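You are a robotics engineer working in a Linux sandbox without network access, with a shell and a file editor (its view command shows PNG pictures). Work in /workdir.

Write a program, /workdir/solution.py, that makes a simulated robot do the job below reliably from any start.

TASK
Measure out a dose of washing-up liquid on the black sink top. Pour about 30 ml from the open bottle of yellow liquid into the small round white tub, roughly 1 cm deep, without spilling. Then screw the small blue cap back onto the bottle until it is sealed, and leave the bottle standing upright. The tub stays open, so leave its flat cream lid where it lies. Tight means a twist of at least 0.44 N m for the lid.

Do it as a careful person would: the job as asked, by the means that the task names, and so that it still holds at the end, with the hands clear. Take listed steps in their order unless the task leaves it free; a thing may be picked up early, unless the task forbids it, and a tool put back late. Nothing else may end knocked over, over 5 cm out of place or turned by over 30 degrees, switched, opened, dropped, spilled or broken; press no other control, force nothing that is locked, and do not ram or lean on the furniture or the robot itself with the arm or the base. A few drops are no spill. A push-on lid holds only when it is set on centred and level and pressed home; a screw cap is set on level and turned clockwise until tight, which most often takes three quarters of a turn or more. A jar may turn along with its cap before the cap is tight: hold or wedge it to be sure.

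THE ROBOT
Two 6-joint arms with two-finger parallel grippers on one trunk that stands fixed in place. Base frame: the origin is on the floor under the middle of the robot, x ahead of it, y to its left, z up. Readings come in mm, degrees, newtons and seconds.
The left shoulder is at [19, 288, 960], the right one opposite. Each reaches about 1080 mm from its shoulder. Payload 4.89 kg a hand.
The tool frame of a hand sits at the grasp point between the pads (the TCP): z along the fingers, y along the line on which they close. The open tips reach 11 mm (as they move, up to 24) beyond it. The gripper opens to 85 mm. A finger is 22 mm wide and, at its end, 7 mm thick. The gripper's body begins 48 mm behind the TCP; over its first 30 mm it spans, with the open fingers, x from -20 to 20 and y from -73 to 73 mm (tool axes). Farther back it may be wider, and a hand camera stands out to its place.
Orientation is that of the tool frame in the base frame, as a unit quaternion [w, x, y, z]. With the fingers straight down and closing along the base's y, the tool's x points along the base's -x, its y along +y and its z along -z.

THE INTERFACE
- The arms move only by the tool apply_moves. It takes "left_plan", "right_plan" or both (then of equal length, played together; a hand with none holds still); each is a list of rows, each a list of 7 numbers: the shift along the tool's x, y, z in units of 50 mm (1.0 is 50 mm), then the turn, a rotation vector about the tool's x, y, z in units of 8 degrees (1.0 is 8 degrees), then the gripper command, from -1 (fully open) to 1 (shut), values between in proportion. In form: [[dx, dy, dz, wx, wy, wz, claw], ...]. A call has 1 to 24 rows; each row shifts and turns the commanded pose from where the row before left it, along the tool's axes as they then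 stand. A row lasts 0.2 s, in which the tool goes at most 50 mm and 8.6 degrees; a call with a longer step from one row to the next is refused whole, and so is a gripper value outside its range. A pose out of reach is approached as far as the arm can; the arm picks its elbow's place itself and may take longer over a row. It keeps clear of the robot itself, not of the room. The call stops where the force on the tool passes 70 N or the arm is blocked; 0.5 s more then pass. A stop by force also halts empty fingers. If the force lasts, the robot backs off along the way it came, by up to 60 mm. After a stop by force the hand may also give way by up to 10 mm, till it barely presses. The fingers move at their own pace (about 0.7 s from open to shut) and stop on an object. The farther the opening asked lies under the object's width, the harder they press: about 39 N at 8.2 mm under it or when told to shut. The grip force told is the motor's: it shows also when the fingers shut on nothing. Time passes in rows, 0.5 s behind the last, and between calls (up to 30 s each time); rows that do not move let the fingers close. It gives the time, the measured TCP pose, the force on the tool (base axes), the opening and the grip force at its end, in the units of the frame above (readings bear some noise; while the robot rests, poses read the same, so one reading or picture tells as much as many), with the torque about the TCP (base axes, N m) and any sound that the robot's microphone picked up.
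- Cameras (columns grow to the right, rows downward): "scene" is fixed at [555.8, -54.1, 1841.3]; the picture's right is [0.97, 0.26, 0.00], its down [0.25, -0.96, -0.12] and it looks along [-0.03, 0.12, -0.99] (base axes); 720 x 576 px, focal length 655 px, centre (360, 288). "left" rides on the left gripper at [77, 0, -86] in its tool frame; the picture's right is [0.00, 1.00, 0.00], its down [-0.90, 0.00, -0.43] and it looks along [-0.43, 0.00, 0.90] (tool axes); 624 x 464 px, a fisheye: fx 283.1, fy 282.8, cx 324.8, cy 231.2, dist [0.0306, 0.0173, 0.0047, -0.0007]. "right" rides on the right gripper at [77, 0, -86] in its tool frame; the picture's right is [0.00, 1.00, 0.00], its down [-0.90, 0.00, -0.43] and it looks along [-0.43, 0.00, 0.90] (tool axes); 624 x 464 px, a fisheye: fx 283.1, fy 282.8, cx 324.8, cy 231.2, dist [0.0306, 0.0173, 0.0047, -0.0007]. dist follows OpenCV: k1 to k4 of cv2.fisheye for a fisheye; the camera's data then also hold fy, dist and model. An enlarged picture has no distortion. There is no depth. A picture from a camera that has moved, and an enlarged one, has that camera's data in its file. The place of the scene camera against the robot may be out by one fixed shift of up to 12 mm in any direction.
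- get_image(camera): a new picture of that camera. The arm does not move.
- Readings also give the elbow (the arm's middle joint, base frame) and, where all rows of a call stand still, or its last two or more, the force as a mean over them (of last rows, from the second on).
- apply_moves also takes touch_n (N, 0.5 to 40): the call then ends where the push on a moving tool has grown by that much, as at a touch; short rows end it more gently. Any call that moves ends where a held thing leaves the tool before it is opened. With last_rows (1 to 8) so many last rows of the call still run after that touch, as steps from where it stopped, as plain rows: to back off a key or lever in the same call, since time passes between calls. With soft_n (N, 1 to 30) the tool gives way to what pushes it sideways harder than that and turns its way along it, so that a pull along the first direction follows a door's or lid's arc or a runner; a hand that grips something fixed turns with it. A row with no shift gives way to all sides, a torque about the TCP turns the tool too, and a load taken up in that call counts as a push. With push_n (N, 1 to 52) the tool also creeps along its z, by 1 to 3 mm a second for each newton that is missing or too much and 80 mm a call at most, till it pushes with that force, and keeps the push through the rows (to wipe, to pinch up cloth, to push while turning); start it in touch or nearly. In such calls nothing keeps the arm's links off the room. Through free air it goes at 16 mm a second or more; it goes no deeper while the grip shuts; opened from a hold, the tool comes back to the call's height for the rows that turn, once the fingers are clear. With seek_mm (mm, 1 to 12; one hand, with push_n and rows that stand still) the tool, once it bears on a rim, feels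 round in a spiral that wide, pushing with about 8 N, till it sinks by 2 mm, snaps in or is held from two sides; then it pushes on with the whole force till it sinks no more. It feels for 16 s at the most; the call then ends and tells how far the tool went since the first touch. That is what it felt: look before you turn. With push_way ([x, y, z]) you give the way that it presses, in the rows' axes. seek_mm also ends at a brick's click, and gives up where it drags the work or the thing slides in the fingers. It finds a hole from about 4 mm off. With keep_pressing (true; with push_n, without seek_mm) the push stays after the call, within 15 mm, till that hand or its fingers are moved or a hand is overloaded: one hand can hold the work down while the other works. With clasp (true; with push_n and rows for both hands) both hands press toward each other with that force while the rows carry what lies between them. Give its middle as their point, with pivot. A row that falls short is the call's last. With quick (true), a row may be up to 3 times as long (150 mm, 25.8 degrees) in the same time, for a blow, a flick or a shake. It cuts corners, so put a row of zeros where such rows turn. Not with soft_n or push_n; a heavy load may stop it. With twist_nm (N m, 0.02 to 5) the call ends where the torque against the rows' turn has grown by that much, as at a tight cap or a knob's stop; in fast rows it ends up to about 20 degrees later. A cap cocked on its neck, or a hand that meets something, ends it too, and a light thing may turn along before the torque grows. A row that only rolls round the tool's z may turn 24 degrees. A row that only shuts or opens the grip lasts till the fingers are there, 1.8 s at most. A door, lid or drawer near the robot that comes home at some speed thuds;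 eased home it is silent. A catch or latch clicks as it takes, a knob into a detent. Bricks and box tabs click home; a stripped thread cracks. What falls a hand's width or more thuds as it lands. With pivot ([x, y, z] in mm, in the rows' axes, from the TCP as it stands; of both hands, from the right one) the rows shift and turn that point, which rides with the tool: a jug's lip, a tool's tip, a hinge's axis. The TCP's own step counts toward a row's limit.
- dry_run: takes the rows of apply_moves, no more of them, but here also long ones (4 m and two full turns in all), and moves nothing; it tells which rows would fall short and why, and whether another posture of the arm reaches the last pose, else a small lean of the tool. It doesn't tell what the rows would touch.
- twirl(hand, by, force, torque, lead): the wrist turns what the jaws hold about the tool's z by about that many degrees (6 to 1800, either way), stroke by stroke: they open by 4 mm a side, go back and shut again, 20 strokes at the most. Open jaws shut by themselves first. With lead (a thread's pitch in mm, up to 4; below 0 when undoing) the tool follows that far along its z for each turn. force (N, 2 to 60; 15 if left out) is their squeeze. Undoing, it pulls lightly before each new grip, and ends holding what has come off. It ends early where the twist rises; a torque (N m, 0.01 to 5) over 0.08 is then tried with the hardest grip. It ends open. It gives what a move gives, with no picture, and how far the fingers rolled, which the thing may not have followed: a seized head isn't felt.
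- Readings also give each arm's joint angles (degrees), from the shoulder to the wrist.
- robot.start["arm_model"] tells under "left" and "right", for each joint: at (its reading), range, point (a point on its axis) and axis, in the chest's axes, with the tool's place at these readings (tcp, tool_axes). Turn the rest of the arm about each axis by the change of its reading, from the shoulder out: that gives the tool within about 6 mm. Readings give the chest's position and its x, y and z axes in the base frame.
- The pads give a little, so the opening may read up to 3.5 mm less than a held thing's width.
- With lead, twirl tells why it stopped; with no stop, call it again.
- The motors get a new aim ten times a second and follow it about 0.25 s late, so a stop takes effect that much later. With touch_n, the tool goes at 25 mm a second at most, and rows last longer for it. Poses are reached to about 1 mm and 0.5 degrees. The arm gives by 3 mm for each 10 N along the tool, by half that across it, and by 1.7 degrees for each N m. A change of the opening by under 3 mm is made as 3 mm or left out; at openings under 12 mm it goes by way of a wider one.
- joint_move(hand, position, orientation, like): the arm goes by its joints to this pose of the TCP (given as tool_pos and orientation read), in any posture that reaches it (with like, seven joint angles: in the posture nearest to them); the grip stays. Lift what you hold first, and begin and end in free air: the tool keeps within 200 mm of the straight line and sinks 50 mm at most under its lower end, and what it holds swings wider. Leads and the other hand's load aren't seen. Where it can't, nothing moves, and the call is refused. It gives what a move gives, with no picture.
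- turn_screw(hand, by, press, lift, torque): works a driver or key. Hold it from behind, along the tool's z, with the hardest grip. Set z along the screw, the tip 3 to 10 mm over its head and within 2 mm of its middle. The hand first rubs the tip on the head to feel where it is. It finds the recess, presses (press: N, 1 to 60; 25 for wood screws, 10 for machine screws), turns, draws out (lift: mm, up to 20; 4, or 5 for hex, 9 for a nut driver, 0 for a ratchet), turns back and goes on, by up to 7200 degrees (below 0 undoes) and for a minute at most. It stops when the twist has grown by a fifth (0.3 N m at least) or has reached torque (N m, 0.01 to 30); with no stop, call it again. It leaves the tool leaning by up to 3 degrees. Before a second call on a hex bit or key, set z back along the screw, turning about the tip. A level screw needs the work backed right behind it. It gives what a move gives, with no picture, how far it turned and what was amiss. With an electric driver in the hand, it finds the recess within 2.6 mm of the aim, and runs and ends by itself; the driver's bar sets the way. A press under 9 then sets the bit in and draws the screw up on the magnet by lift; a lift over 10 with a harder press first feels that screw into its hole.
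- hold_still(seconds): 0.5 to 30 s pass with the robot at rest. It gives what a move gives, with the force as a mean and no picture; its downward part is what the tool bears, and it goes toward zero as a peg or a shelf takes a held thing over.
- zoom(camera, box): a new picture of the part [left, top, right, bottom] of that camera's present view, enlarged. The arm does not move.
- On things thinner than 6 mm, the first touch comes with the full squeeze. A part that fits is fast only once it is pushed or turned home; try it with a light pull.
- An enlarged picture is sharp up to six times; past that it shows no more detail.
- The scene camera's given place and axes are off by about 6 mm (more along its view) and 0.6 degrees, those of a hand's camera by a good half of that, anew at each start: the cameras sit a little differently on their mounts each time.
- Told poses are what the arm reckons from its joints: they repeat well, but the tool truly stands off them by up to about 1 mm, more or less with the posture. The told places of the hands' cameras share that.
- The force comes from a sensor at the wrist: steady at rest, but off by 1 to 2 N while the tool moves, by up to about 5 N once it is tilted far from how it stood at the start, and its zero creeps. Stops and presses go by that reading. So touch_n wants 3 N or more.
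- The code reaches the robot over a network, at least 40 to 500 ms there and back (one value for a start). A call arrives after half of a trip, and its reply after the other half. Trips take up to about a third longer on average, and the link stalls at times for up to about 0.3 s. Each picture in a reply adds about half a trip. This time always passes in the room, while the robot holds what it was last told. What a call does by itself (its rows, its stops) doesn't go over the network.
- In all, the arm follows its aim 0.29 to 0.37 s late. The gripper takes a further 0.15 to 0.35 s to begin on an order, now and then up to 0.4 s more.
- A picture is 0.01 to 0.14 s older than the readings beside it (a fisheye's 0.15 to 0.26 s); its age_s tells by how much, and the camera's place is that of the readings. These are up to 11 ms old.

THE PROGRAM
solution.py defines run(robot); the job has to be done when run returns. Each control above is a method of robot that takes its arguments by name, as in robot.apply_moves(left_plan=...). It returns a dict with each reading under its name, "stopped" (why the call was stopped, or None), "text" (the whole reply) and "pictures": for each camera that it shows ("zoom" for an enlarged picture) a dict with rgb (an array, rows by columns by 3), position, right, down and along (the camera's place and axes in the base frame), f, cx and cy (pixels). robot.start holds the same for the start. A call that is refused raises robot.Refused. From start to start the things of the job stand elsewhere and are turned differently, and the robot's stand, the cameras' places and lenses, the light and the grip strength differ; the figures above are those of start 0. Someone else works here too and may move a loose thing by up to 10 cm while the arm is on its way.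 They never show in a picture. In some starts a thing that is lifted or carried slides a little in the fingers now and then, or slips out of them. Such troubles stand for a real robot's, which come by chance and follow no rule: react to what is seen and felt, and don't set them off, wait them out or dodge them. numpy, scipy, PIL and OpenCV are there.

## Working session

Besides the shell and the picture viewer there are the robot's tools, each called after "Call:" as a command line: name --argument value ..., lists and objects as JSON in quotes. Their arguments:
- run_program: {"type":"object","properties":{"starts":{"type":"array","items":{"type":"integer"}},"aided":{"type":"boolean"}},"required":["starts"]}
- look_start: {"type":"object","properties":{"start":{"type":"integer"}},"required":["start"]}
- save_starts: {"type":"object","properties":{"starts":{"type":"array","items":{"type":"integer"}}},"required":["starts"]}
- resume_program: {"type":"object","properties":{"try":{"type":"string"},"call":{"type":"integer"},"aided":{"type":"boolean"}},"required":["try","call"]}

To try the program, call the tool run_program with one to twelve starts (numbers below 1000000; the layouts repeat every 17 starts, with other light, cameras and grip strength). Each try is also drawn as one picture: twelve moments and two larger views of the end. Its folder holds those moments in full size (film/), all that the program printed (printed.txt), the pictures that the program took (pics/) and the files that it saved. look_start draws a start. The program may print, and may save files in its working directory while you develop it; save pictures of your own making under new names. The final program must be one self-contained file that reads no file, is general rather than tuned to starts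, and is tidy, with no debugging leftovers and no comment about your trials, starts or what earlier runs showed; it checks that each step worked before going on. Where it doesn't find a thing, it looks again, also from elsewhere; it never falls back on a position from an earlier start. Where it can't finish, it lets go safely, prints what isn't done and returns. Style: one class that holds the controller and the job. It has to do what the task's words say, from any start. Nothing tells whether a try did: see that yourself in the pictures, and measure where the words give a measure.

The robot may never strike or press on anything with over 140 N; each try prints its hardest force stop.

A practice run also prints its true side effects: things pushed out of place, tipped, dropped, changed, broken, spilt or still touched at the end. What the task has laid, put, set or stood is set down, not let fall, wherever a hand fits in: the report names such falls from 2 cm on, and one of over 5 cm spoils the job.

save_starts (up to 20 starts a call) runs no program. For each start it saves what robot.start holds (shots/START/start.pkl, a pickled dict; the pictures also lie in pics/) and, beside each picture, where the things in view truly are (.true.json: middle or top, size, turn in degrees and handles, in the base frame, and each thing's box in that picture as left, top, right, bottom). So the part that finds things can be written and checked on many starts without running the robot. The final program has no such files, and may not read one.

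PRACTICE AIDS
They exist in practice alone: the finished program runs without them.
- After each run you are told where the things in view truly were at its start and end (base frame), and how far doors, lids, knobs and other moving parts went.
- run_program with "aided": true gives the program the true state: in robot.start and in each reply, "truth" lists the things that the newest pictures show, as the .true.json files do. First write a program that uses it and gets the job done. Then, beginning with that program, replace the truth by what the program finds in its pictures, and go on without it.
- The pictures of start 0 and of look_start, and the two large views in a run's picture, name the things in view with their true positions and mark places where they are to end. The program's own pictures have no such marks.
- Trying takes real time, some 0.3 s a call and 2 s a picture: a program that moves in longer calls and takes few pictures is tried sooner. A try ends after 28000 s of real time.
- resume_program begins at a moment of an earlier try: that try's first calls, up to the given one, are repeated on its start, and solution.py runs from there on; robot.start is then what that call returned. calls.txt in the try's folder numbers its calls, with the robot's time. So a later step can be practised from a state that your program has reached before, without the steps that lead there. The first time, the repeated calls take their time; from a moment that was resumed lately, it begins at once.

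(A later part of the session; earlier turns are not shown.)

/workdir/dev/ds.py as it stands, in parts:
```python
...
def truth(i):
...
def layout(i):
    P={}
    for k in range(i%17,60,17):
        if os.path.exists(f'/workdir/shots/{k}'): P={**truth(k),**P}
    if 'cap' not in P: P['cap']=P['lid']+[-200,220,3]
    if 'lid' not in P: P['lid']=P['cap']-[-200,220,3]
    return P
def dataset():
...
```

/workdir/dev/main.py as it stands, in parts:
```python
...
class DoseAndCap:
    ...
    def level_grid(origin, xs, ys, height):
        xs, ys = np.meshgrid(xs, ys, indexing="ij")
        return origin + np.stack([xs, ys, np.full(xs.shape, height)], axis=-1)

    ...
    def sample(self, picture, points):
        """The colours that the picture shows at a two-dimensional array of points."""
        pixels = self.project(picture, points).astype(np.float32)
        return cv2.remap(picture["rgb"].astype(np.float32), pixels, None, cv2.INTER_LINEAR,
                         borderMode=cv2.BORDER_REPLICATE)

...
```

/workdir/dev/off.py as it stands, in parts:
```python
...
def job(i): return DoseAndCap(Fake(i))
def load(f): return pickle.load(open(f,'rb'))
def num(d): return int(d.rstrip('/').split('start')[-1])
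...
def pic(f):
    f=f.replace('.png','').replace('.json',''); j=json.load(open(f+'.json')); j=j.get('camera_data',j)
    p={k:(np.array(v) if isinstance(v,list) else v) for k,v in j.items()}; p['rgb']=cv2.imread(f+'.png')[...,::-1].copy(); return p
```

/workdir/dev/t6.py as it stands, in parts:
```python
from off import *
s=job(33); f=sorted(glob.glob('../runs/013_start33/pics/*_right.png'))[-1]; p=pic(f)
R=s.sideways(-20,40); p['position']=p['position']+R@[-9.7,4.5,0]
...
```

```bash
cd /workdir/dev; sed -n 800,1170p main.py; cat off.py; cat hook9.py; cat spy.py
```

```text
            self.tilt_to(heading, (0.0, 20.0, 40.0, tilt))
            poured = self.watch()
            if poured is not None:
                return heading, poured
            self.right_bottle(heading)
            if self.measure_hold() and not self.slid():
                if not self.survey("tub"):
                    break
                self.park_left()
        raise RuntimeError("the tub is not seen under the bottle's lip")

    def right_bottle(self, heading):
        self.tilt_to(heading, (40.0, 20.0, 0.0))

    def dose(self):
        """Pour in portions; after each, tilt well back, let the liquid settle and measure it in the tub."""
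        volume, asked = self.measure_volume(), 0.0
        dry = self.tilt_for(volume, 0.0) - 11.0
        heading, poured = self.aim(dry)
        for _ in range(9):
            if poured >= DOSE - 3.0:
                break
            portion = min(DOSE - poured, 11.0)
            asked += portion
            steepest = self.tilt_for(volume - max(poured, 8.0) - portion, 7.0)
            self.tilt_to(heading, [min(self.tilt_for(volume - asked, 4.5), steepest)], turn=2.0)
            self.wait(portion / FLOW - 1.0)
            self.tilt_to(heading, [dry], turn=3.0)
            self.wait(3.0)
            poured = self.watch()
            if poured is None:
                self.right_bottle(heading)
                heading, poured = self.aim(dry)
        self.right_bottle(heading)
        if poured < DOSE - 3.0:
            raise RuntimeError("the dose is not seen in the tub")
        return poured

    # ------------------------------------------------------------------ the cap

    def over_neck(self, yaw=0.0):
        if not self.go_left([(self.ring + 55.0 * UP, self.downward(yaw))]):
            raise RuntimeError("there is no room over the bottle")
        return self.look_closely("left", self.ring + 8.0 * UP, 42.0)

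    def locate_neck(self):
        """Look down on the ring from two sides, which gives both its place and the left camera's offset."""
        self.ring, rows, sights = self.neck(), [], []
        for yaw in (30.0, -50.0):
            seen = self.fit_near(self.over_neck(yaw), RING, self.ring)
            if seen is None:
                raise RuntimeError("the bottle's neck is not seen")
            rows.append(np.column_stack([np.eye(3)[:, :2], -self.pose("left")[1]]))
            sights.append(seen - (TOP + RING_HEIGHT) * UP)
        solution = np.linalg.lstsq(np.vstack(rows), np.concatenate(sights), rcond=None)[0]
        self.ring = np.r_[solution[:2], TOP + RING_HEIGHT]
        self.camera_error["left"] += solution[2:]

    def cap_height(self):
        """How high the cap's middle sits over the ring, or None if the neck is bare."""
        def ring(numbers):
            return self.round_body(np.r_[numbers[:2], self.ring[2]], RING)

        def capped(numbers):
            return np.vstack([ring(numbers), self.round_body(np.r_[numbers[:2], self.ring[2] + numbers[2]], CAP)])

        picture = self.over_neck()
        fits = [self.fit(picture, outline, body, guess)
                for outline in self.outlines(picture, self.cap_coloured(picture), 25)
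                for body, guess in ((ring, self.ring[:2]), (capped, np.r_[self.ring[:2], SEATED]))]
        fits = [fit for fit in fits if np.linalg.norm(fit[0][:2] - self.ring[:2]) < 12.0]
        if not fits:
            raise RuntimeError("the bottle's neck is not seen")
        numbers = min(fits, key=lambda fit: fit[1])[0]
        return numbers[2] if len(numbers) > 2 and numbers[2] > 6.0 else None

    def cap_outlines(self, picture):
        """The cap-coloured outlines in a close picture, without their dim mirror images in the top."""
        mask = np.zeros(1, bool) if picture is None else self.cap_coloured(picture)
        if not mask.any():
            return []
        light = self.channels(picture)[1]
        return self.outlines(picture, mask & (light > 0.4 * np.median(light[mask])), 15)

    def sight_cap(self, flat=(True, False)):
        """The loose cap's middle and axis (which may point either way) and their picture, or None.

        The cap is tried flat on one of its ends, or on its side, or both.
        """
        picture, fits = self.look_closely("left", self.places["cap"] + 12.0 * UP, 55.0), []
        for outline in self.cap_outlines(picture):
            middle, misfit = self.fit_standing(picture, outline, CAP, TOP + 8.0, UPPER_SIDE)
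            if misfit > 5.0 or np.linalg.norm(middle - self.places["cap"]) > 50.0:
                continue
            if True in flat:
                fits.append((misfit, middle, UP))
            for turn in (0.0, 60.0, 120.0) if False in flat else ():
                (x, y, turn), misfit = self.fit(picture, outline, lambda lie: self.round_body(
                    np.r_[lie[:2], TOP + 16.0], CAP, self.bearing(lie[2])), np.r_[middle[:2], turn], UPPER_SIDE)
                fits.append((misfit, np.array([x, y, TOP + 16.0]), self.bearing(turn)))
        misfit, middle, axis = min(fits, key=lambda entry: entry[0], default=(np.inf, None, None))
        if misfit > 1.6:
            return None
        self.places["cap"] = np.r_[middle[:2], TOP]
        return middle, axis, picture

    def closed_end(self, middle, axis, picture):
        """The way from the cap's middle to its closed top; the open end is dark and unevenly lit."""
        facing = axis * np.sign(axis @ (picture["position"] - middle))
        face = self.round_body(middle, [(8.0, radius) for radius in range(2, 13, 2)], facing)
        dark, light = np.percentile(self.sample(picture, face[None])[..., 1], [10, 90])
        brightest = np.percentile(self.channels(picture)[1][self.cap_coloured(picture)], 85)
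        return -facing if dark < 0.75 * light and dark < 0.6 * brightest else facing

    def view_cap(self, axis, angle):
        """Look at the loose cap from within an angle of an axis; tells whether there was room to."""
        def near_axis(pose):
            sight = pose[0] + pose[1] @ self.mounts["left"]["position"] - self.places["cap"]
            return abs(sight @ axis) > np.cos(np.radians(angle)) * np.linalg.norm(sight)

        poses = ((self.places["cap"] + 90.0 * UP + ahead * self.bearing(yaw), self.downward(yaw, lean))
                 for lean, ahead, yaw in product((0, 15, -15, 30, -30), (25.0, -30.0), YAWS))
        return self.go_left(filter(near_axis, poses))

    def inspect_cap(self):
        """The loose cap's middle and the way to its closed top, or None if it is hidden or out of reach."""
        for _ in range(4):
            if "cap" not in self.places and not self.survey("cap") or not self.view_cap(UP, 27.0):
                return None
            sight = self.sight_cap()
            if sight is not None and sight[1][2] < 0.5:
                sight = self.sight_cap([False]) if self.view_cap(sight[1], 62.0) else None
            if sight is not None:
                return sight[0], self.closed_end(*sight)
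            del self.places["cap"]
        return None

    @staticmethod
    def cap_hold(*stands):
        """The cap's middle in the tool frame, so that the finger tips just clear the top.

        The stands are the hand's lean and the height of the cap's middle at one or both ends of a move.
        """
        leans, heights = np.array(stands, float).T
        downs = np.column_stack([np.sin(np.radians(leans)), np.cos(np.radians(leans))])
        depths = np.abs(downs) @ [11.0, TIP] + 2.5 - heights
        if np.ptp(leans) == 0.0:
            downs, depths = [downs[0], [1.0, 0.0]], [depths[0], 8.0 * downs[0, 0]]
        x, z = np.linalg.solve(downs, depths)
        return np.array([x, 0.0, z])

    def cap_pose(self, middle, yaw, lean, hold):
        axes = self.downward(yaw, lean)
        return middle - axes @ hold, axes

    def way_to_cap(self, middle, *grasp):
        return self.way_to(self.cap_pose(middle + 35.0 * UP, *grasp)) + [self.cap_pose(middle, *grasp)]

    def pick_cap(self, middle, *grasp):
        """Make sure from close by that the cap still lies there, then grip it; tells whether it is held."""
        self.opening["left"] = CAP_OPENING
        path = self.way_to_cap(middle, *grasp)
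        self.move("left", path[:-1])
        sight = self.sight_cap([middle[2] < TOP + 12.0])
        if sight is None or np.linalg.norm(sight[0] - middle) > 5.0:
            return False
        self.move("left", path[-1:], step=12.0)
        return 12.0 < self.grip("left", 0.0) < 35.0

    def carry_cap(self, path):
        """Tells whether the cap is still in the fingers at the path's end."""
        held = not self.attempt("left", path, step=15.0, turn=6.0) and self.state["left_grip_width"] > 12.0
        self.places.pop("cap", None)
        return held

    def lay_cap(self, path, hold):
        """Carry the cap along a path and lower it from there until it touches the top."""
        if self.carry_cap(path):
            place, axes = self.pose("left")
            middle = place + axes @ hold
            self.attempt("left", [self.shifted("left", (TOP + 5.0 - middle[2]) * UP)], step=2.0, touch_n=4.0)
            self.places["cap"] = np.r_[middle[:2], TOP]

    def release_cap(self):
        self.grip("left", CAP_OPENING)
        self.move("left", [self.shifted("left", 40.0 * UP)], step=15.0)

    def cap_moves(self, top):
        """The turns that bring the cap nearer to upright and the moves that leave it as it lies.

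        Each is the hand's yaw and lean at the pick, its lean at the end and the cap's height there.
        From its side the cap need only be tipped so far that it settles on its open end.
        """
        if abs(top[2]) > 0.5:
            tips = ((35, -55), (-55, 35)) if top[2] < 0.0 else ()
            return ([(yaw, lean, end, 16.0) for (lean, end), yaw in product(tips, YAWS)],
                    [(yaw, lean, lean, 8.0) for lean, yaw in product(LEANS, YAWS)])
        toward = np.degrees(np.arctan2(top[1], top[0]))
        tips = ((180, 25, -55), (180, 0, -60), (0, -50, 35), (0, -25, 35))
        return ([(toward + yaw + skew, lean, end, self.cap_reach(90.0 - abs(end - lean)))
                 for skew, (yaw, lean, end) in product((0, 12, -12), tips)],
                [(toward + yaw, lean, lean, 16.0) for lean, yaw in product(LEANS, (0, 90, 180, 270))])

    @staticmethod
    def cap_reach(tilt):
        """How high the middle of the tilted cap is when it touches the top."""
        return 16.0 * np.sin(np.radians(tilt)) + 8.0 * np.cos(np.radians(tilt))

    def shift_cap(self, middle, top):
        """Turn the cap toward upright, or else lay it where there is more room; tells whether there was a way."""
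        def roomy(spot):
            return self.clearance("left", self.way_to((spot + 25.0 * UP, self.downward(-30.0))), CAP_OPENING) > 5.0

        def ways(moves, spots, lift):
            for yaw, lean, end, height in moves:
                grasp = yaw, lean, self.cap_hold((lean, middle[2] - TOP), (end, height))
                path = self.way_to_cap(middle, *grasp) + [self.cap_pose(middle + lift * UP, *grasp)]
                if self.clearance("left", path, CAP_OPENING) < 3.0:
                    continue
                for spot, turn in product(spots, (15, -30, 45)):
                    above, down = (self.cap_pose(spot + (height + gap) * UP, turn - 180 * (end < 0), end, grasp[2])
                                   for gap in (lift, 8.0))
                    whole = self.rolled(path, above) + [down]
                    yield grasp, whole, whole[len(path) - 1:]

        spots = self.spots_near(125, -80)
        spots = spots[self.distances(spots, self.boxes([SINK], ("tub", "lid"))) > 55.0]
        spots = list(islice(filter(roomy, spots), 2))
        elsewhere = [spot for spot in spots if np.linalg.norm(spot - middle) > 45.0]
        turns, moves = self.cap_moves(top)
        for options in ((turns, spots, 50.0), (moves, elsewhere, 50.0), (moves, elsewhere, 260.0)):
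            way = self.choose(ways(*options), lambda way: self.clearance("left", way[1], CAP_OPENING))
            if way is not None:
                grasp, _, onward = way
                if self.pick_cap(middle, *grasp):
                    self.lay_cap(onward, grasp[2])
                self.release_cap()
                return True
        return False

    def bring_cap(self, middle):
        """Carry the upright cap to the neck, low for as long as can be; tells whether there was a way."""
        gap = (middle - self.ring) * [1.0, 1.0, 0.0]
        beside = self.ring + gap * min(120.0 / np.linalg.norm(gap), 1.0)
        places = middle + 30.0 * UP, np.r_[beside[:2], middle[2] + 30.0], beside + 50.0 * UP, self.ring + 50.0 * UP

        def onward(grasp):
            return [self.cap_pose(place, *grasp) for place in places]

        grasp = self.choose(((yaw, lean, self.cap_hold((lean, 8.0))) for lean, yaw in product(LEANS[:5], YAWS)),
                            lambda grasp: self.clearance(
                                "left", self.way_to_cap(middle, *grasp) + onward(grasp), CAP_OPENING))
        if grasp is None:
            return False
        if self.pick_cap(middle, *grasp) and self.carry_cap(onward(grasp)) and not self.seat_cap(grasp[2]):
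            self.lay_cap(onward(grasp)[::-1], grasp[2])
        self.release_cap()
        return True

    def seat_cap(self, hold):
        """Lower the held cap onto the neck, feeling for it if need be; tells whether it slipped over the neck."""
        axes = self.pose("left")[1]
        ring = self.ring - axes @ hold
        if not self.carry_cap([(ring + (ON_RIM + 8.0) * UP, axes)]):
            return False
        self.attempt("left", [(ring + (SEATED - 3.0) * UP, axes)], step=3.0, touch_n=4.0)
        if self.pose("left")[0][2] - ring[2] < SEATED + 4.0:
            return True
        return "it sank" in str(self.attempt("left", [self.pose("left")], push_n=8.0, push_way=list(-axes[2]), seek_mm=6.0))

    def screw(self, height, jammed):
        """Turn the cap on the neck until the twist says that it is tight; tells whether it did.

        A cap that jammed too early is undone first, and one that sits too high is seated anew.
        """
        hold = np.array([0.0, 0.0, 17.0])
        self.opening["left"] = CAP_OPENING
        self.move("left", [(self.ring + (height + hold[2]) * UP, self.pose("left")[1])], step=10.0)
        if jammed:
            self.state = self.robot.twirl(hand="left", by=-360, lead=-PITCH, torque=2.0 * TORQUE)
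        if jammed or height > SEATED + 3.0:
            self.grip("left", 0.0)
            self.seat_cap(hold)
        self.state = self.robot.twirl(hand="left", by=720, lead=PITCH, torque=TORQUE)
        tight = "rose to the torque" in self.state["text"]
        self.release_cap()
        return tight

    def make_room(self):
        """Stand the bottle away from the loose cap or, if that is hidden, from where the hand may hide it."""
        self.park_left()
        spot = self.places.get("cap", np.r_[self.pose("right")[0][:2], TOP])
        self.stand_bottle(np.array([[*(spot + lift * UP), 110.0] for lift in (60.0, 200.0)]))
        self.locate_neck()

    def fetch_cap(self):
        """Take one step toward having the loose cap on the neck."""
        lie = self.inspect_cap()
        if lie is None or not (lie[1][2] > 0.5 and self.bring_cap(lie[0]) or self.shift_cap(*lie)):
            self.make_room()

    def close_bottle(self):
        """Bring the cap, in whatever way it lies, onto the neck and screw it tight."""
        self.stand_bottle()
        self.locate_neck()
        tight = False
        for _ in range(16):
            height = None if "cap" in self.places else self.cap_height()
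            if height is None:
                tight = False
                self.fetch_cap()
            elif tight and height < TIGHT + 2.0:
                return
            else:
                tight = self.screw(height, jammed=tight)
        raise RuntimeError("the cap could not be screwed tight")

    # ------------------------------------------------------------------ the job

    def pour(self):
        self.move("right", [(RIGHT_PARK, self.downward())])
        if not self.survey("bottle", "tub"):
            raise RuntimeError("the bottle and the tub are not both seen")
        self.park_left()
        self.ready_right()
        self.take_bottle()
        print(f"Poured about {self.dose():.0f} ml into the tub.")

    def leave_bottle(self):
        """Let the closed bottle go, see that it stands, and take both hands away."""
        self.draw_back()
        if self.cap_height() is None:
            raise RuntimeError("the cap is not seen on the bottle")
        self.park_left()
        self.move("right", [self.overhead("right")], step=20.0)

    def let_go(self):
        """After a trouble: stand up and release what is held, and take the hands away."""
        if self.held is not None:
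            if self.pose("right")[1][2, 0] < 0.98:
                self.right_bottle(self.heading())
            self.set_down()
            self.draw_back()
        self.release_cap()
        self.park_left()

    def work(self):
        steps = [("pour the dose", self.pour), ("screw the cap on", self.close_bottle),
                 ("leave the bottle standing", self.leave_bottle)]
        try:
            while steps:
                steps[0][1]()
                del steps[0]
            print("The dose is in the tub, and the closed bottle stands upright.")
        except (RuntimeError, self.robot.Refused) as trouble:
            print(f"Not done: {'; '.join(name for name, _ in steps)}, because {trouble}.")
            try:
                self.let_go()
            except (RuntimeError, self.robot.Refused) as further:
                print(f"The hands are not clear, because {further}.")


def run(robot):
    DoseAndCap(robot).work()
import pickle,numpy as np,glob,importlib,time,cv2
import main
from main import *
np.set_printoptions(precision=1,suppress=True,linewidth=200)
class Fake:
    def __init__(s,i): s.start=pickle.load(open(f'/workdir/shots/{i%17}/start.pkl','rb'))
def job(i): return DoseAndCap(Fake(i))
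def load(f): return pickle.load(open(f,'rb'))
def num(d): return int(d.rstrip('/').split('start')[-1])
import json
def pic(f):
    f=f.replace('.png','').replace('.json',''); j=json.load(open(f+'.json')); j=j.get('camera_data',j)
    p={k:(np.array(v) if isinstance(v,list) else v) for k,v in j.items()}; p['rgb']=cv2.imread(f+'.png')[...,::-1].copy(); return p
def run(robot):
    robot=Spy(robot); s=DoseAndCap(robot); t0=time.time(); log=[]
    def wrap(name,fmt):
        f=getattr(s,name)
        def g(*a,**k):
            r=f(*a,**k); t=fmt(r,a)
            if t: log.append(t)
            return r
        setattr(s,name,g)
    n=lambda r:'-' if r is None else '%.1f'%r
    wrap('watch',lambda r,a:'w'+n(r)); wrap('measure_volume',lambda r,a:'V'+n(r)); wrap('regrip',lambda r,a:'regrip#%d'%robot.n)
    wrap('pour_heading',lambda r,a:'hd%d'%r); wrap('survey',lambda r,a:'survey%s%s'%(a,'' if r else 'FAIL'))
    wrap('cap_height',lambda r,a:'h'+n(r)); wrap('inspect_cap',lambda r,a:'cap'+brief(r)); wrap('seat_cap',lambda r,a:'seat%s%s'%(r,'(seek)' if 'sank' in str(s.state['stopped']) else ''))
    wrap('screw',lambda r,a:'screw%s'%r); wrap('pick_cap',lambda r,a:'' if r else 'nopick'); wrap('carry_cap',lambda r,a:'' if r else 'LOST#%d%s'%(robot.n,s.pose('left')[0].round()))
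    wrap('make_room',lambda r,a:'room'); wrap('shift_cap',lambda r,a:'shift%s'%r)
    wrap('take_bottle',lambda r,a:checkpoint(s,'taken')); wrap('dose',lambda r,a:checkpoint(s,'dosed')); wrap('locate_neck',lambda r,a:checkpoint(s,'neck'))
    try: s.work()
    finally: print(' '.join(log)); print('real %.0f'%(time.time()-t0))


import pickle, base64, zlib, time
np.set_printoptions(precision=1,suppress=True,linewidth=200)
class Spy:
    def __init__(s,r):
        s.r=r; s.start=r.start; s.Refused=r.Refused; s.T={}; s.see(r.start); s.n=0
    def see(s,o):
        for t in o.get('truth',[]) or []:
            n=t['name']
            if n=='lid' and t['size'][0]<40: n='cap'
            s.T[n]=t
        return o
    def __getattr__(s,k):
        f=getattr(s.r,k)
        def g(**kw):
            s.n+=1
            return s.see(f(**kw))
        return g
def checkpoint(s,name,**extra):
    d={k:v for k,v in s.__dict__.items() if k!='robot' and not callable(v)}
    d['mounts']={h:dict(m,rgb=np.zeros_like(m['rgb'])) for h,m in d['mounts'].items()}
    d['state']={k:v for k,v in d['state'].items() if k!='pictures'}
    pickle.dump((s.robot.n,d,extra),open(f'ck_{name}.pkl','wb'))
def restore(robot):
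    n,d,extra=pickle.loads(zlib.decompress(base64.b64decode(CK)))
    s=DoseAndCap.__new__(DoseAndCap); s.__dict__.update(d); s.robot=Spy(robot); s.robot.n=n
    return s,extra
def brief(v):
    if isinstance(v,dict): return 'pic'
    if isinstance(v,(tuple,list)): return '('+','.join(brief(x) for x in v)+')'
    if isinstance(v,np.ndarray): return str(v).replace('  ',' ') if v.size<5 else 'arr'
    if isinstance(v,float): return '%.1f'%v
    return str(v)
def trace(s,*names,truth=()):
    def wrap(name,f):
        def g(*a,**k):
            r=f(*a,**k); c=s.robot.T.get('cap') if name in truth else None
            print('#%d %.0fs'%(s.robot.n,s.state['t']),name,brief(a) if name in('pick_cap',) else '','->',brief(r),('T%s t%s'%(c['centre'],c['tilt']) if c else ''),flush=True); return r
        return g
    for n in names: setattr(s,n,wrap(n,getattr(s,n)))
```

```bash
cd /workdir/dev; cat > /tmp/a.py <<'E'
import sys; sys.path.insert(0,'/workdir/dev')
from ds import *
for i in sorted(int(x) for x in os.listdir('/workdir/shots')):
    P=truth(i); print(i,{k[:10]:v[:2].round().astype(int).tolist() for k,v in P.items()})
E
python /tmp/a.py | cut -c1-330 | head -40; ls /workdir/runs | tr '\n' ' '; ls /workdir/runs/028_start101
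```

```text
0 {'detergent ': [511, -13], 'food tub': [714, -98], 'air fryer ': [748, 437], 'silicone s': [597, 495], 'kitchen ta': [900, -219], 'cap': [570, 220]}
1 {'detergent ': [695, 47], 'food tub': [566, -158], 'silicone s': [600, 490], 'white clot': [595, 599], 'air fryer ': [798, 297]}
2 {'detergent ': [511, 34], 'food tub': [517, -193], 'silicone s': [550, 490], 'air fryer ': [748, 387], 'white clot': [545, 599], 'cap': [570, 170], 'squashed r': [830, 390]}
3 {'detergent ': [670, -122], 'food tub': [569, -87]}
4 {'detergent ': [696, 108], 'food tub': [561, -165], 'silicone s': [550, 491], 'air fryer ': [748, 387], 'white clot': [545, 599], 'cap': [570, 170]}
5 {'detergent ': [632, 22], 'food tub': [570, -122], 'air fryer ': [804, 392], 'silicone s': [550, 541], 'squashed r': [830, 440], 'cap': [570, 220], 'white clot': [545, 649], 'utensil po': [550, 495]}
6 {'detergent ': [715, 114], 'food tub': [696, -179], 'silicone s': [600, 491], 'air fryer ': [854, 342], 'white clot': [595, 599], 'squashed r': [880, 390], 'utensil po': [600, 445], 'cap': [620, 170]}
7 {'detergent ': [537, -36], 'food tub': [548, -192], 'silicone s': [550, 490], 'air fryer ': [748, 387], 'cap': [570, 170], 'white clot': [545, 599], 'utensil po': [550, 445], 'squashed r': [830, 390]}
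8 {'detergent ': [681, 90], 'food tub': [531, -165], 'silicone s': [550, 491], 'air fryer ': [748, 387], 'white clot': [545, 599], 'cap': [570, 170], 'utensil po': [550, 445], 'squashed r': [830, 390]}
9 {'detergent ': [751, 106], 'food tub': [612, -66], 'air fryer ': [754, 392], 'silicone s': [500, 540], 'squashed r': [780, 440], 'white clot': [495, 649], 'utensil po': [500, 495], 'cap': [520, 220]}
10 {'detergent ': [674, 32], 'food tub': [575, -173], 'silicone s': [550, 490], 'air fryer ': [804, 342], 'white clot': [545, 599], 'utensil po': [550, 445], 'kitchen ta': [900, -269], 'cap': [570, 170], 'lid': [770, -50]}
11 {'detergent ': [659, 57], 'food tub': [573, -57], 'silicone s': [600, 490], 'white clot': [595, 599], 'air fryer ': [798, 387], 'squashed r': [880, 390], 'utensil po': [600, 445], 'cap': [620, 170]}
12 {'detergent ': [670, 69], 'food tub': [656, -98], 'silicone s': [600, 490], 'air fryer ': [798, 387], 'white clot': [595, 599], 'cap': [620, 170], 'utensil po': [600, 445], 'squashed r': [880, 390], 'kitchen ta': [950, -269]}
13 {'detergent ': [655, 154], 'food tub': [637, -171], 'silicone s': [550, 491], 'air fryer ': [748, 387], 'white clot': [545, 599], 'cap': [570, 170], 'utensil po': [550, 445], 'squashed r': [830, 390]}
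14 {'detergent ': [583, 44], 'food tub': [531, -127], 'silicone s': [550, 490], 'air fryer ': [804, 342], 'squashed r': [830, 390], 'cap': [570, 170], 'utensil po': [550, 445], 'white clot': [545, 599]}
15 {'detergent ': [610, -42], 'food tub': [808, -152], 'silicone s': [550, 490], 'air fryer ': [748, 387], 'cap': [570, 170], 'white clot': [545, 599], 'squashed r': [830, 390]}
16 {'detergent ': [606, 82], 'food tub': [465, -69], 'air fryer ': [754, 392], 'silicone s': [500, 540], 'cap': [520, 220], 'squashed r': [780, 440], 'utensil po': [500, 495], 'white clot': [495, 649]}
34 {'detergent ': [511, -13], 'food tub': [714, -98], 'air fryer ': [748, 437], 'silicone s': [550, 540], 'squashed r': [830, 440], 'white clot': [545, 649], 'cap': [570, 220], 'utensil po': [550, 495]}
35 {'detergent ': [695, 47], 'food tub': [566, -158], 'silicone s': [600, 491], 'air fryer ': [854, 342], 'cap': [620, 170], 'utensil po': [600, 445], 'squashed r': [880, 390], 'white clot': [595, 599]}
36 {'detergent ': [511, 34], 'food tub': [517, -193], 'silicone s': [550, 490], 'air fryer ': [804, 342], 'white clot': [545, 599], 'squashed r': [830, 390], 'utensil po': [550, 445], 'cap': [570, 170], 'kitchen ta': [900, -269]}
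37 {'detergent ': [670, -122], 'food tub': [569, -87], 'silicone s': [550, 398]}
38 {'detergent ': [696, 108], 'food tub': [561, -165], 'silicone s': [550, 491], 'air fryer ': [748, 387], 'white clot': [545, 599]}
39 {'detergent ': [632, 22], 'food tub': [570, -122], 'air fryer ': [748, 437], 'silicone s': [550, 540], 'white clot': [545, 649], 'squashed r': [830, 440], 'cap': [570, 220], 'utensil po': [550, 495]}
40 {'detergent ': [715, 114], 'food tub': [696, -179], 'silicone s': [600, 491], 'air fryer ': [798, 387], 'white clot': [595, 599], 'utensil po': [600, 445], 'cap': [620, 170], 'squashed r': [880, 390]}
41 {'detergent ': [537, -36], 'food tub': [548, -192], 'silicone s': [550, 398]}
42 {'detergent ': [681, 90], 'food tub': [531, -165], 'silicone s': [550, 490], 'air fryer ': [804, 342], 'white clot': [545, 599], 'squashed r': [830, 390], 'utensil po': [550, 445], 'cap': [570, 170]}
43 {'detergent ': [751, 106], 'food tub': [612, -66], 'air fryer ': [754, 392], 'silicone s': [500, 541], 'squashed r': [780, 440], 'kitchen ta': [850, -219], 'cap': [520, 220], 'white clot': [495, 649], 'utensil po': [500, 495], 'lid': [720, 0], 'soap dispe': [870, 29]}
44 {'detergent ': [674, 32], 'food tub': [575, -173], 'silicone s': [550, 490], 'air fryer ': [748, 387], 'white clot': [545, 599], 'cap': [570, 170]}
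45 {'detergent ': [659, 57], 'food tub': [573, -57], 'silicone s': [600, 490], 'white clot': [595, 599], 'air fryer ': [854, 342], 'squashed r': [880, 390], 'utensil po': [600, 445], 'cap': [620, 170]}
46 {'detergent ': [670, 69], 'food tub': [656, -98], 'silicone s': [600, 490], 'air fryer ': [854, 342], 'cap': [620, 170], 'utensil po': [600, 445], 'white clot': [595, 599], 'squashed r': [880, 390]}
47 {'detergent ': [655, 154], 'food tub': [637, -171], 'white clot': [545, 599], 'silicone s': [550, 491], 'air fryer ': [748, 387], 'utensil po': [550, 445]}
48 {'detergent ': [583, 44], 'food tub': [531, -127], 'silicone s': [550, 490], 'air fryer ': [804, 342], 'white clot': [545, 599], 'squashed r': [830, 390], 'utensil po': [550, 445], 'cap': [570, 170]}
49 {'detergent ': [610, -42], 'food tub': [808, -152], 'air fryer ': [804, 342], 'silicone s': [550, 490], 'squashed r': [830, 390], 'white clot': [545, 599], 'cap': [570, 170], 'utensil po': [550, 445], 'kitchen ta': [900, -269]}
50 {'detergent ': [606, 82], 'food tub': [466, -69], 'air fryer ': [754, 392], 'silicone s': [500, 541], 'squashed r': [780, 440], 'cap': [520, 220], 'utensil po': [500, 495], 'white clot': [495, 649], 'kitchen ta': [850, -219], 'lid': [720, 0]}
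51 {'detergent ': [511, -14], 'food tub': [714, -98], 'silicone s': [503, 495], 'air fryer ': [748, 437]}
52 {'detergent ': [695, 47], 'food tub': [566, -158], 'silicone s': [600, 490], 'white clot': [595, 599], 'air fryer ': [798, 387], 'utensil po': [600, 445], 'squashed r': [880, 390], 'cap': [620, 170]}
53 {'detergent ': [511, 34], 'food tub': [517, -193], 'silicone s': [503, 445]}
002_start4 003_start4 004_start4 005_start5 006_start10 007_start11 007_start14 007_start2 007_start7 008_start2 010_start3 011_start17 011_start23 011_start26 011_start30 011_start32 011_start33 012_start33 013_start3 013_start33 014_start3 015_start33 016_start10 016_start11 016_start14 016_start2 016_start4 016_start5 017_start11 018_start11 019_start14 020_start11 020_start14 020_start33 020_start5 021_start33 022_start14 023_start14 024_start14 025_start14 026_start2 027_start10 027_start5 027_start7 028_start101 028_start102 028_start103 calls.txt
ck_taken.pkl
film
film.png
pics
printed.txt
solution.py
```

```bash
cd /workdir/dev; python - <<'E'
s=open('ds.py').read()
s=s.replace("    if 'cap' not in P: P['cap']=P['lid']+[-200,220,3]","    if 'cap' not in P: P['cap']=P['lid']+[-200,220,3] if 'lid' in P else np.array([570.,170,838])")
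open('ds.py','w').write(s)
E
time python ds.py; time python t23.py
```

```text
0 {'food tub': array([714., -98.]), 'detergent bottle': array([511., -13.])}
34 {'food tub': array([714., -98.]), 'detergent bottle': array([511., -13.])}
1 {'food tub': array([ 566., -158.]), 'detergent bottle': array([695.,  47.])}
35 {'food tub': array([ 566., -158.]), 'detergent bottle': array([695.,  47.])}
2 {'food tub': array([ 517., -193.]), 'detergent bottle': array([511.,  34.])}
36 {'food tub': array([ 517., -193.]), 'detergent bottle': array([511.,  34.])}
0 [ 238. -327.] [  35. -242.]; 1 [  40. -337.] [ 169. -132.]; 2 [  41. -372.] [  35. -145.]; 3 [  93. -266.] [ 194. -301.]; 4 [  85. -344.] [220. -71.]; 5 [  94. -351.] [ 156. -207.]; 6 [ 170. -358.] [189. -65.]; 7 [  72. -371.] [  61. -215.]; 8 [  55. -344.] [205. -89.]; 9 [ 186. -295.] [ 325. -123.]; 10 [  99. -352.] [ 198. -147.]; 11 [  47. -236.] [ 133. -122.]; 12 [ 130. -277.] [ 144. -110.]; 13 [ 161. -350.] [179. -25.]; 14 [  55. -306.] [ 107. -135.]; 15 [ 332. -331.] [ 134. -221.]; 16 [  39. -298.] [ 180. -147.]; 100
tub 99 99 rim found 99.0
    score [0.8, 0.94, 1.01, 1.37, 1.61, 1.67, 1.73]
    cream [-0.06, -0.03, -0.02, 0.0, 0.07, 0.11, 0.12]
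    spread [0.47, 0.59, 0.68, 0.82, 0.95, 0.99, 1.05]
    hollow [0.08, 0.15, 0.16, 0.25, 0.48, 0.55, 0.62]
    light [4.54, 4.62, 4.75, 5.06, 5.2, 5.26, 5.46]
lid 62 60 rim found 56.0
    score [0.48, 0.76, 1.0, 1.68, 1.95, 2.01, 2.07]
    cream [0.06, 0.1, 0.16, 0.19, 0.23, 0.24, 0.25]
    spread [0.03, 0.04, 0.05, 0.08, 0.3, 0.51, 0.58]
    hollow [0.0, 0.01, 0.01, 0.03, 0.1, 0.14, 0.19]
    light [4.91, 4.94, 4.99, 5.17, 5.4, 5.47, 5.53]
other 106 77 rim found 6.0
    score [0.3, 0.3, 0.31, 0.55, 1.01, 1.71, 2.08]
    cream [-0.18, -0.16, -0.15, -0.11, 0.34, 0.37, 0.47]
    spread [0.03, 0.08, 0.29, 1.25, 1.33, 1.37, 1.38]
    hollow [0.01, 0.01, 0.05, 0.14, 0.37, 0.55, 0.75]
    light [4.12, 4.27, 4.72, 5.09, 5.39, 5.44, 5.53]
real	0m1.796s
user	0m1.668s
sys	0m0.157s

real	0m8.760s
user	0m7.995s
sys	0m0.964s
```

```bash
cd /workdir/dev; cat > /tmp/a.py <<'E'
import sys; sys.path.insert(0,'/workdir/dev')
from ds import *
R=pickle.load(open('t23.pkl','rb'))
f=lambda r:'%s sh%.0f %s sc%.2f rim%d cr%.2f sp%.2f ho%.2f li%.2f'%(r[0],r[1],r[2][:2].round(),*r[3:])
print('TUB');[print(f(r)) for r in R['tub'] if r[5]>0.07 or r[6]<0.6 or r[3]<0.95]
print('LID');[print(f(r)) for r in R['lid'] if r[5]<0.14 or r[6]>0.25 or not r[4] or r[1]<75]
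print('OTH');[print(f(r)) for r in R['other'] if r[4] or r[3]>0.8]
names={r[0] for r in R['tub']}; print([n for n,_,_ in dataset() if n not in names])
E
python /tmp/a.py
```

```text
TUB
s0l sh114 [708. -91.] sc0.87 rim1 cr-0.02 sp0.90 ho0.16 li5.14
s6l sh223 [ 692. -187.] sc0.93 rim1 cr-0.01 sp0.88 ho0.62 li4.97
s6r sh274 [ 688. -175.] sc1.37 rim1 cr-0.01 sp0.58 ho0.22 li5.21
s15r sh194 [ 798. -159.] sc1.58 rim1 cr-0.02 sp0.47 ho0.30 li5.05
s16l sh207 [458. -63.] sc0.99 rim1 cr0.11 sp0.73 ho0.55 li4.79
s16r sh197 [456. -73.] sc1.41 rim1 cr0.10 sp0.67 ho0.44 li4.93
s34r sh206 [ 710. -101.] sc1.49 rim1 cr-0.02 sp0.59 ho0.22 li5.04
s36l sh90 [ 516. -191.] sc0.95 rim1 cr-0.06 sp0.91 ho0.49 li5.13
s43r sh199 [608. -67.] sc1.32 rim1 cr0.08 sp0.91 ho0.49 li4.79
s49r sh219 [ 802. -155.] sc1.73 rim1 cr-0.03 sp0.49 ho0.30 li5.04
s50l sh209 [464. -71.] sc0.80 rim1 cr0.07 sp0.71 ho0.52 li4.75
s50r sh196 [462. -75.] sc1.24 rim1 cr0.08 sp0.78 ho0.41 li4.75
s51l sh117 [708. -99.] sc0.94 rim1 cr-0.02 sp0.78 ho0.14 li4.97
r011_start26_004 sh207 [606. -67.] sc1.56 rim1 cr0.09 sp0.93 ho0.45 li4.74
r011_start33_004 sh197 [468. -75.] sc1.01 rim1 cr0.11 sp0.74 ho0.41 li4.66
r012_start33_003 sh198 [468. -75.] sc1.04 rim1 cr0.11 sp0.67 ho0.37 li4.61
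r012_start33_006 sh212 [462. -75.] sc0.96 rim1 cr0.11 sp0.59 ho0.48 li4.63
r012_start33_008 sh193 [470. -75.] sc1.05 rim1 cr0.12 sp0.69 ho0.32 li4.61
r028_start101_004 sh195 [464. -67.] sc1.06 rim1 cr0.08 sp0.77 ho0.43 li4.54
r028_start101_008 sh201 [464. -63.] sc0.99 rim1 cr0.07 sp0.77 ho0.44 li4.78
LID
s5l sh81 [756.   5.] sc0.51 rim1 cr0.19 sp0.45 ho0.06 li5.11
s5r sh93 [744. -11.] sc0.84 rim1 cr0.24 sp0.49 ho0.14 li5.11
s10r sh117 [746. -65.] sc1.09 rim1 cr0.17 sp0.58 ho0.04 li5.12
s14l sh82 [748. -33.] sc0.48 rim0 cr0.11 sp0.56 ho0.00 li5.46
s34r sh182 [752. -13.] sc1.20 rim0 cr0.19 sp0.22 ho0.08 li5.06
s36l sh190 [746. -41.] sc1.05 rim1 cr0.11 sp0.17 ho0.03 li5.38
s36r sh259 [756. -59.] sc1.57 rim1 cr0.06 sp0.14 ho0.02 li5.53
s39l sh89 [752.  19.] sc0.90 rim1 cr0.21 sp0.44 ho0.19 li4.92
s42r sh163 [748. -59.] sc1.76 rim1 cr0.11 sp0.03 ho0.01 li5.49
s43l sh95 [712.  19.] sc1.00 rim0 cr0.19 sp0.05 ho0.01 li5.12
s45l sh61 [808. -41.] sc1.08 rim1 cr0.17 sp0.04 ho0.01 li5.25
s48l sh91 [762. -43.] sc1.00 rim1 cr0.08 sp0.06 ho0.01 li5.42
r011_start23_003 sh185 [802. -51.] sc1.69 rim0 cr0.18 sp0.14 ho0.02 li5.16
r011_start30_004 sh216 [744. -45.] sc1.62 rim1 cr0.20 sp0.27 ho0.10 li5.17
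r012_start33_006 sh11 [706.  -1.] sc0.37 rim1 cr0.08 sp0.34 ho0.08 li4.85
r016_start10_003 sh90 [752. -55.] sc1.58 rim1 cr0.20 sp0.27 ho0.06 li5.10
r016_start2_003 sh187 [748. -51.] sc1.76 rim1 cr0.21 sp0.30 ho0.09 li5.18
r027_start7_004 sh124 [750. -45.] sc1.74 rim1 cr0.23 sp0.30 ho0.11 li5.21
OTH
s0r sh3 [522.  67.] sc0.55 rim1 cr0.91 sp0.23 ho0.04 li4.95
s2r sh354 [898. -39.] sc1.11 rim0 cr-0.13 sp1.25 ho0.10 li5.33
s4r sh162 [740. -53.] sc2.08 rim1 cr0.17 sp0.03 ho0.05 li5.41
s5r sh188 [900. -13.] sc0.83 rim0 cr-0.11 sp1.34 ho0.15 li5.19
s9l sh86 [708.  29.] sc1.39 rim1 cr0.15 sp0.17 ho0.07 li5.09
s12r sh314 [942. -89.] sc0.80 rim0 cr-0.16 sp1.03 ho0.01 li5.53
s13r sh216 [740. -49.] sc2.06 rim1 cr0.16 sp0.04 ho0.03 li5.39
s15r sh225 [ 900. -131.] sc1.07 rim0 cr-0.12 sp1.32 ho0.08 li5.26
s34l sh2 [530. -71.] sc0.49 rim1 cr0.82 sp0.24 ho0.04 li4.87
s34r sh3 [540.  17.] sc0.32 rim1 cr0.92 sp0.37 ho0.14 li4.86
s36l sh0 [540. -39.] sc0.36 rim1 cr0.82 sp0.20 ho0.05 li4.98
s39r sh99 [744. -17.] sc0.38 rim1 cr0.23 sp0.49 ho0.13 li5.06
s40l sh350 [ 948. -363.] sc0.31 rim1 cr0.01 sp0.57 ho0.28 li5.04
s42l sh69 [744. -35.] sc1.14 rim1 cr0.17 sp0.07 ho0.01 li5.39
s44r sh120 [744. -65.] sc1.84 rim1 cr0.18 sp0.04 ho0.02 li5.27
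s49r sh274 [ 900. -127.] sc1.00 rim0 cr-0.14 sp1.37 ho0.13 li5.14
s50r sh212 [848.   7.] sc0.92 rim0 cr-0.14 sp1.30 ho0.07 li5.40
s51r sh341 [898. -93.] sc1.13 rim0 cr-0.15 sp1.31 ho0.13 li5.37
s51r sh1 [538.  11.] sc0.44 rim1 cr0.94 sp0.32 ho0.11 li4.87
s53r sh351 [900. -31.] sc1.03 rim0 cr-0.11 sp1.21 ho0.09 li5.26
r011_start17_003 sh7 [554. -25.] sc0.48 rim1 cr0.94 sp0.24 ho0.05 li4.97
r016_start10_003 sh99 [902. -49.] sc0.80 rim0 cr-0.13 sp1.28 ho0.16 li4.94
r016_start14_003 sh198 [902.  83.] sc0.80 rim0 cr-0.14 sp1.30 ho0.18 li5.03
r016_start14_003 sh3 [628.  47.] sc0.32 rim1 cr0.97 sp0.23 ho0.12 li5.03
r016_start2_003 sh326 [902. -37.] sc0.93 rim0 cr-0.11 sp1.32 ho0.13 li5.09
r016_start2_003 sh4 [548.  35.] sc0.56 rim1 cr0.94 sp0.40 ho0.19 li4.95
r016_start5_003 sh119 [904.  -5.] sc0.87 rim0 cr-0.06 sp1.35 ho0.20 li5.00
r028_start101_004 sh151 [852.  17.] sc0.95 rim0 cr-0.11 sp1.38 ho0.13 li5.07
r028_start102_004 sh1 [560. -27.] sc0.43 rim1 cr0.91 sp0.42 ho0.15 li5.02
['s15l']
```

```bash
cd /workdir/dev; cat > /tmp/a.py <<'E'
import sys; sys.path.insert(0,'/workdir/dev')
from ds import *
s=job(0); T=[]
for name,p,P in dataset():
    if name[0]=='r' or name in('s15l','s15r','s16l'):
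        g=s.level_grid(P['food tub']*[1,1,0]+[0,0,830],np.arange(60,-60,-1),np.arange(60,-60,-1),27)
        im=s.sample(p,g).astype(np.uint8)[...,::-1].copy(); cv2.putText(im,name[1:4]+name[9:],(1,10),0,0.35,(0,0,255)); T.append(im)
while len(T)%8: T.append(T[0]*0)
cv2.imwrite('/tmp/a.png',np.vstack([np.hstack(T[i:i+8]) for i in range(0,len(T),8)]))
E
python /tmp/a.py
```

```text
(no output)
```

View /tmp/a.png

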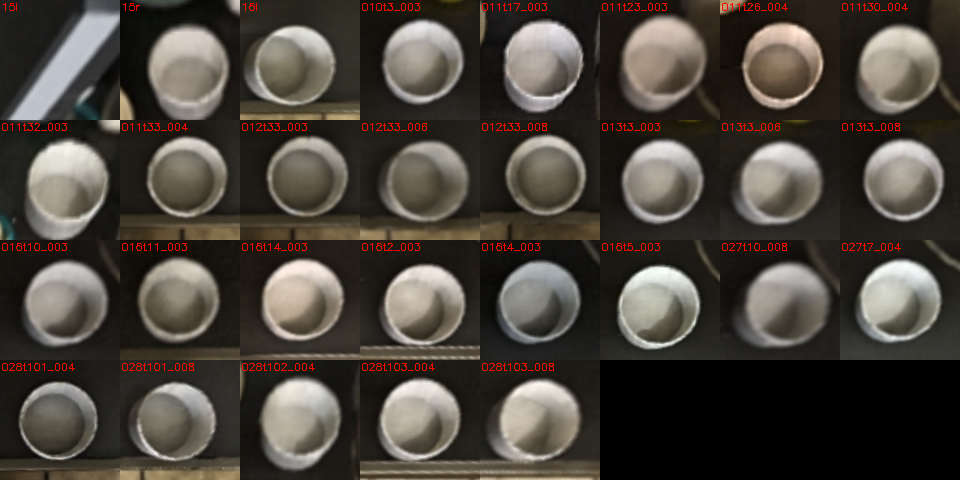

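```bash
cd /workdir/dev; cat > /tmp/a.py <<'E'
import sys; sys.path.insert(0,'/workdir/dev')
from ds import *
s=job(0); T=[]
for d in sorted(glob.glob('/workdir/runs/02[78]*'))+sorted(glob.glob('/workdir/runs/01[3-5]*')):
    P=layout(num(d))
    for f in sorted(glob.glob(d+'/pics/*_left.png'))[1:]+sorted(glob.glob(d+'/pics/*_right.png'))[-2:]:
        p=pic(f); g=s.level_grid(P['food tub']*[1,1,0]+[0,0,830],np.arange(60,-60,-1),np.arange(60,-60,-1),27)
        im=s.sample(p,g).astype(np.uint8)[...,::-1].copy(); cv2.putText(im,os.path.basename(d)[1:3]+'_%d_'%num(d)+os.path.basename(f)[:5],(1,10),0,0.35,(0,0,255)); T.append(im)
while len(T)%10: T.append(T[0]*0)
cv2.imwrite('/tmp/a.png',np.vstack([np.hstack(T[i:i+10]) for i in range(0,len(T),10)]))
E
python /tmp/a.py
```

```text
(no output)
```

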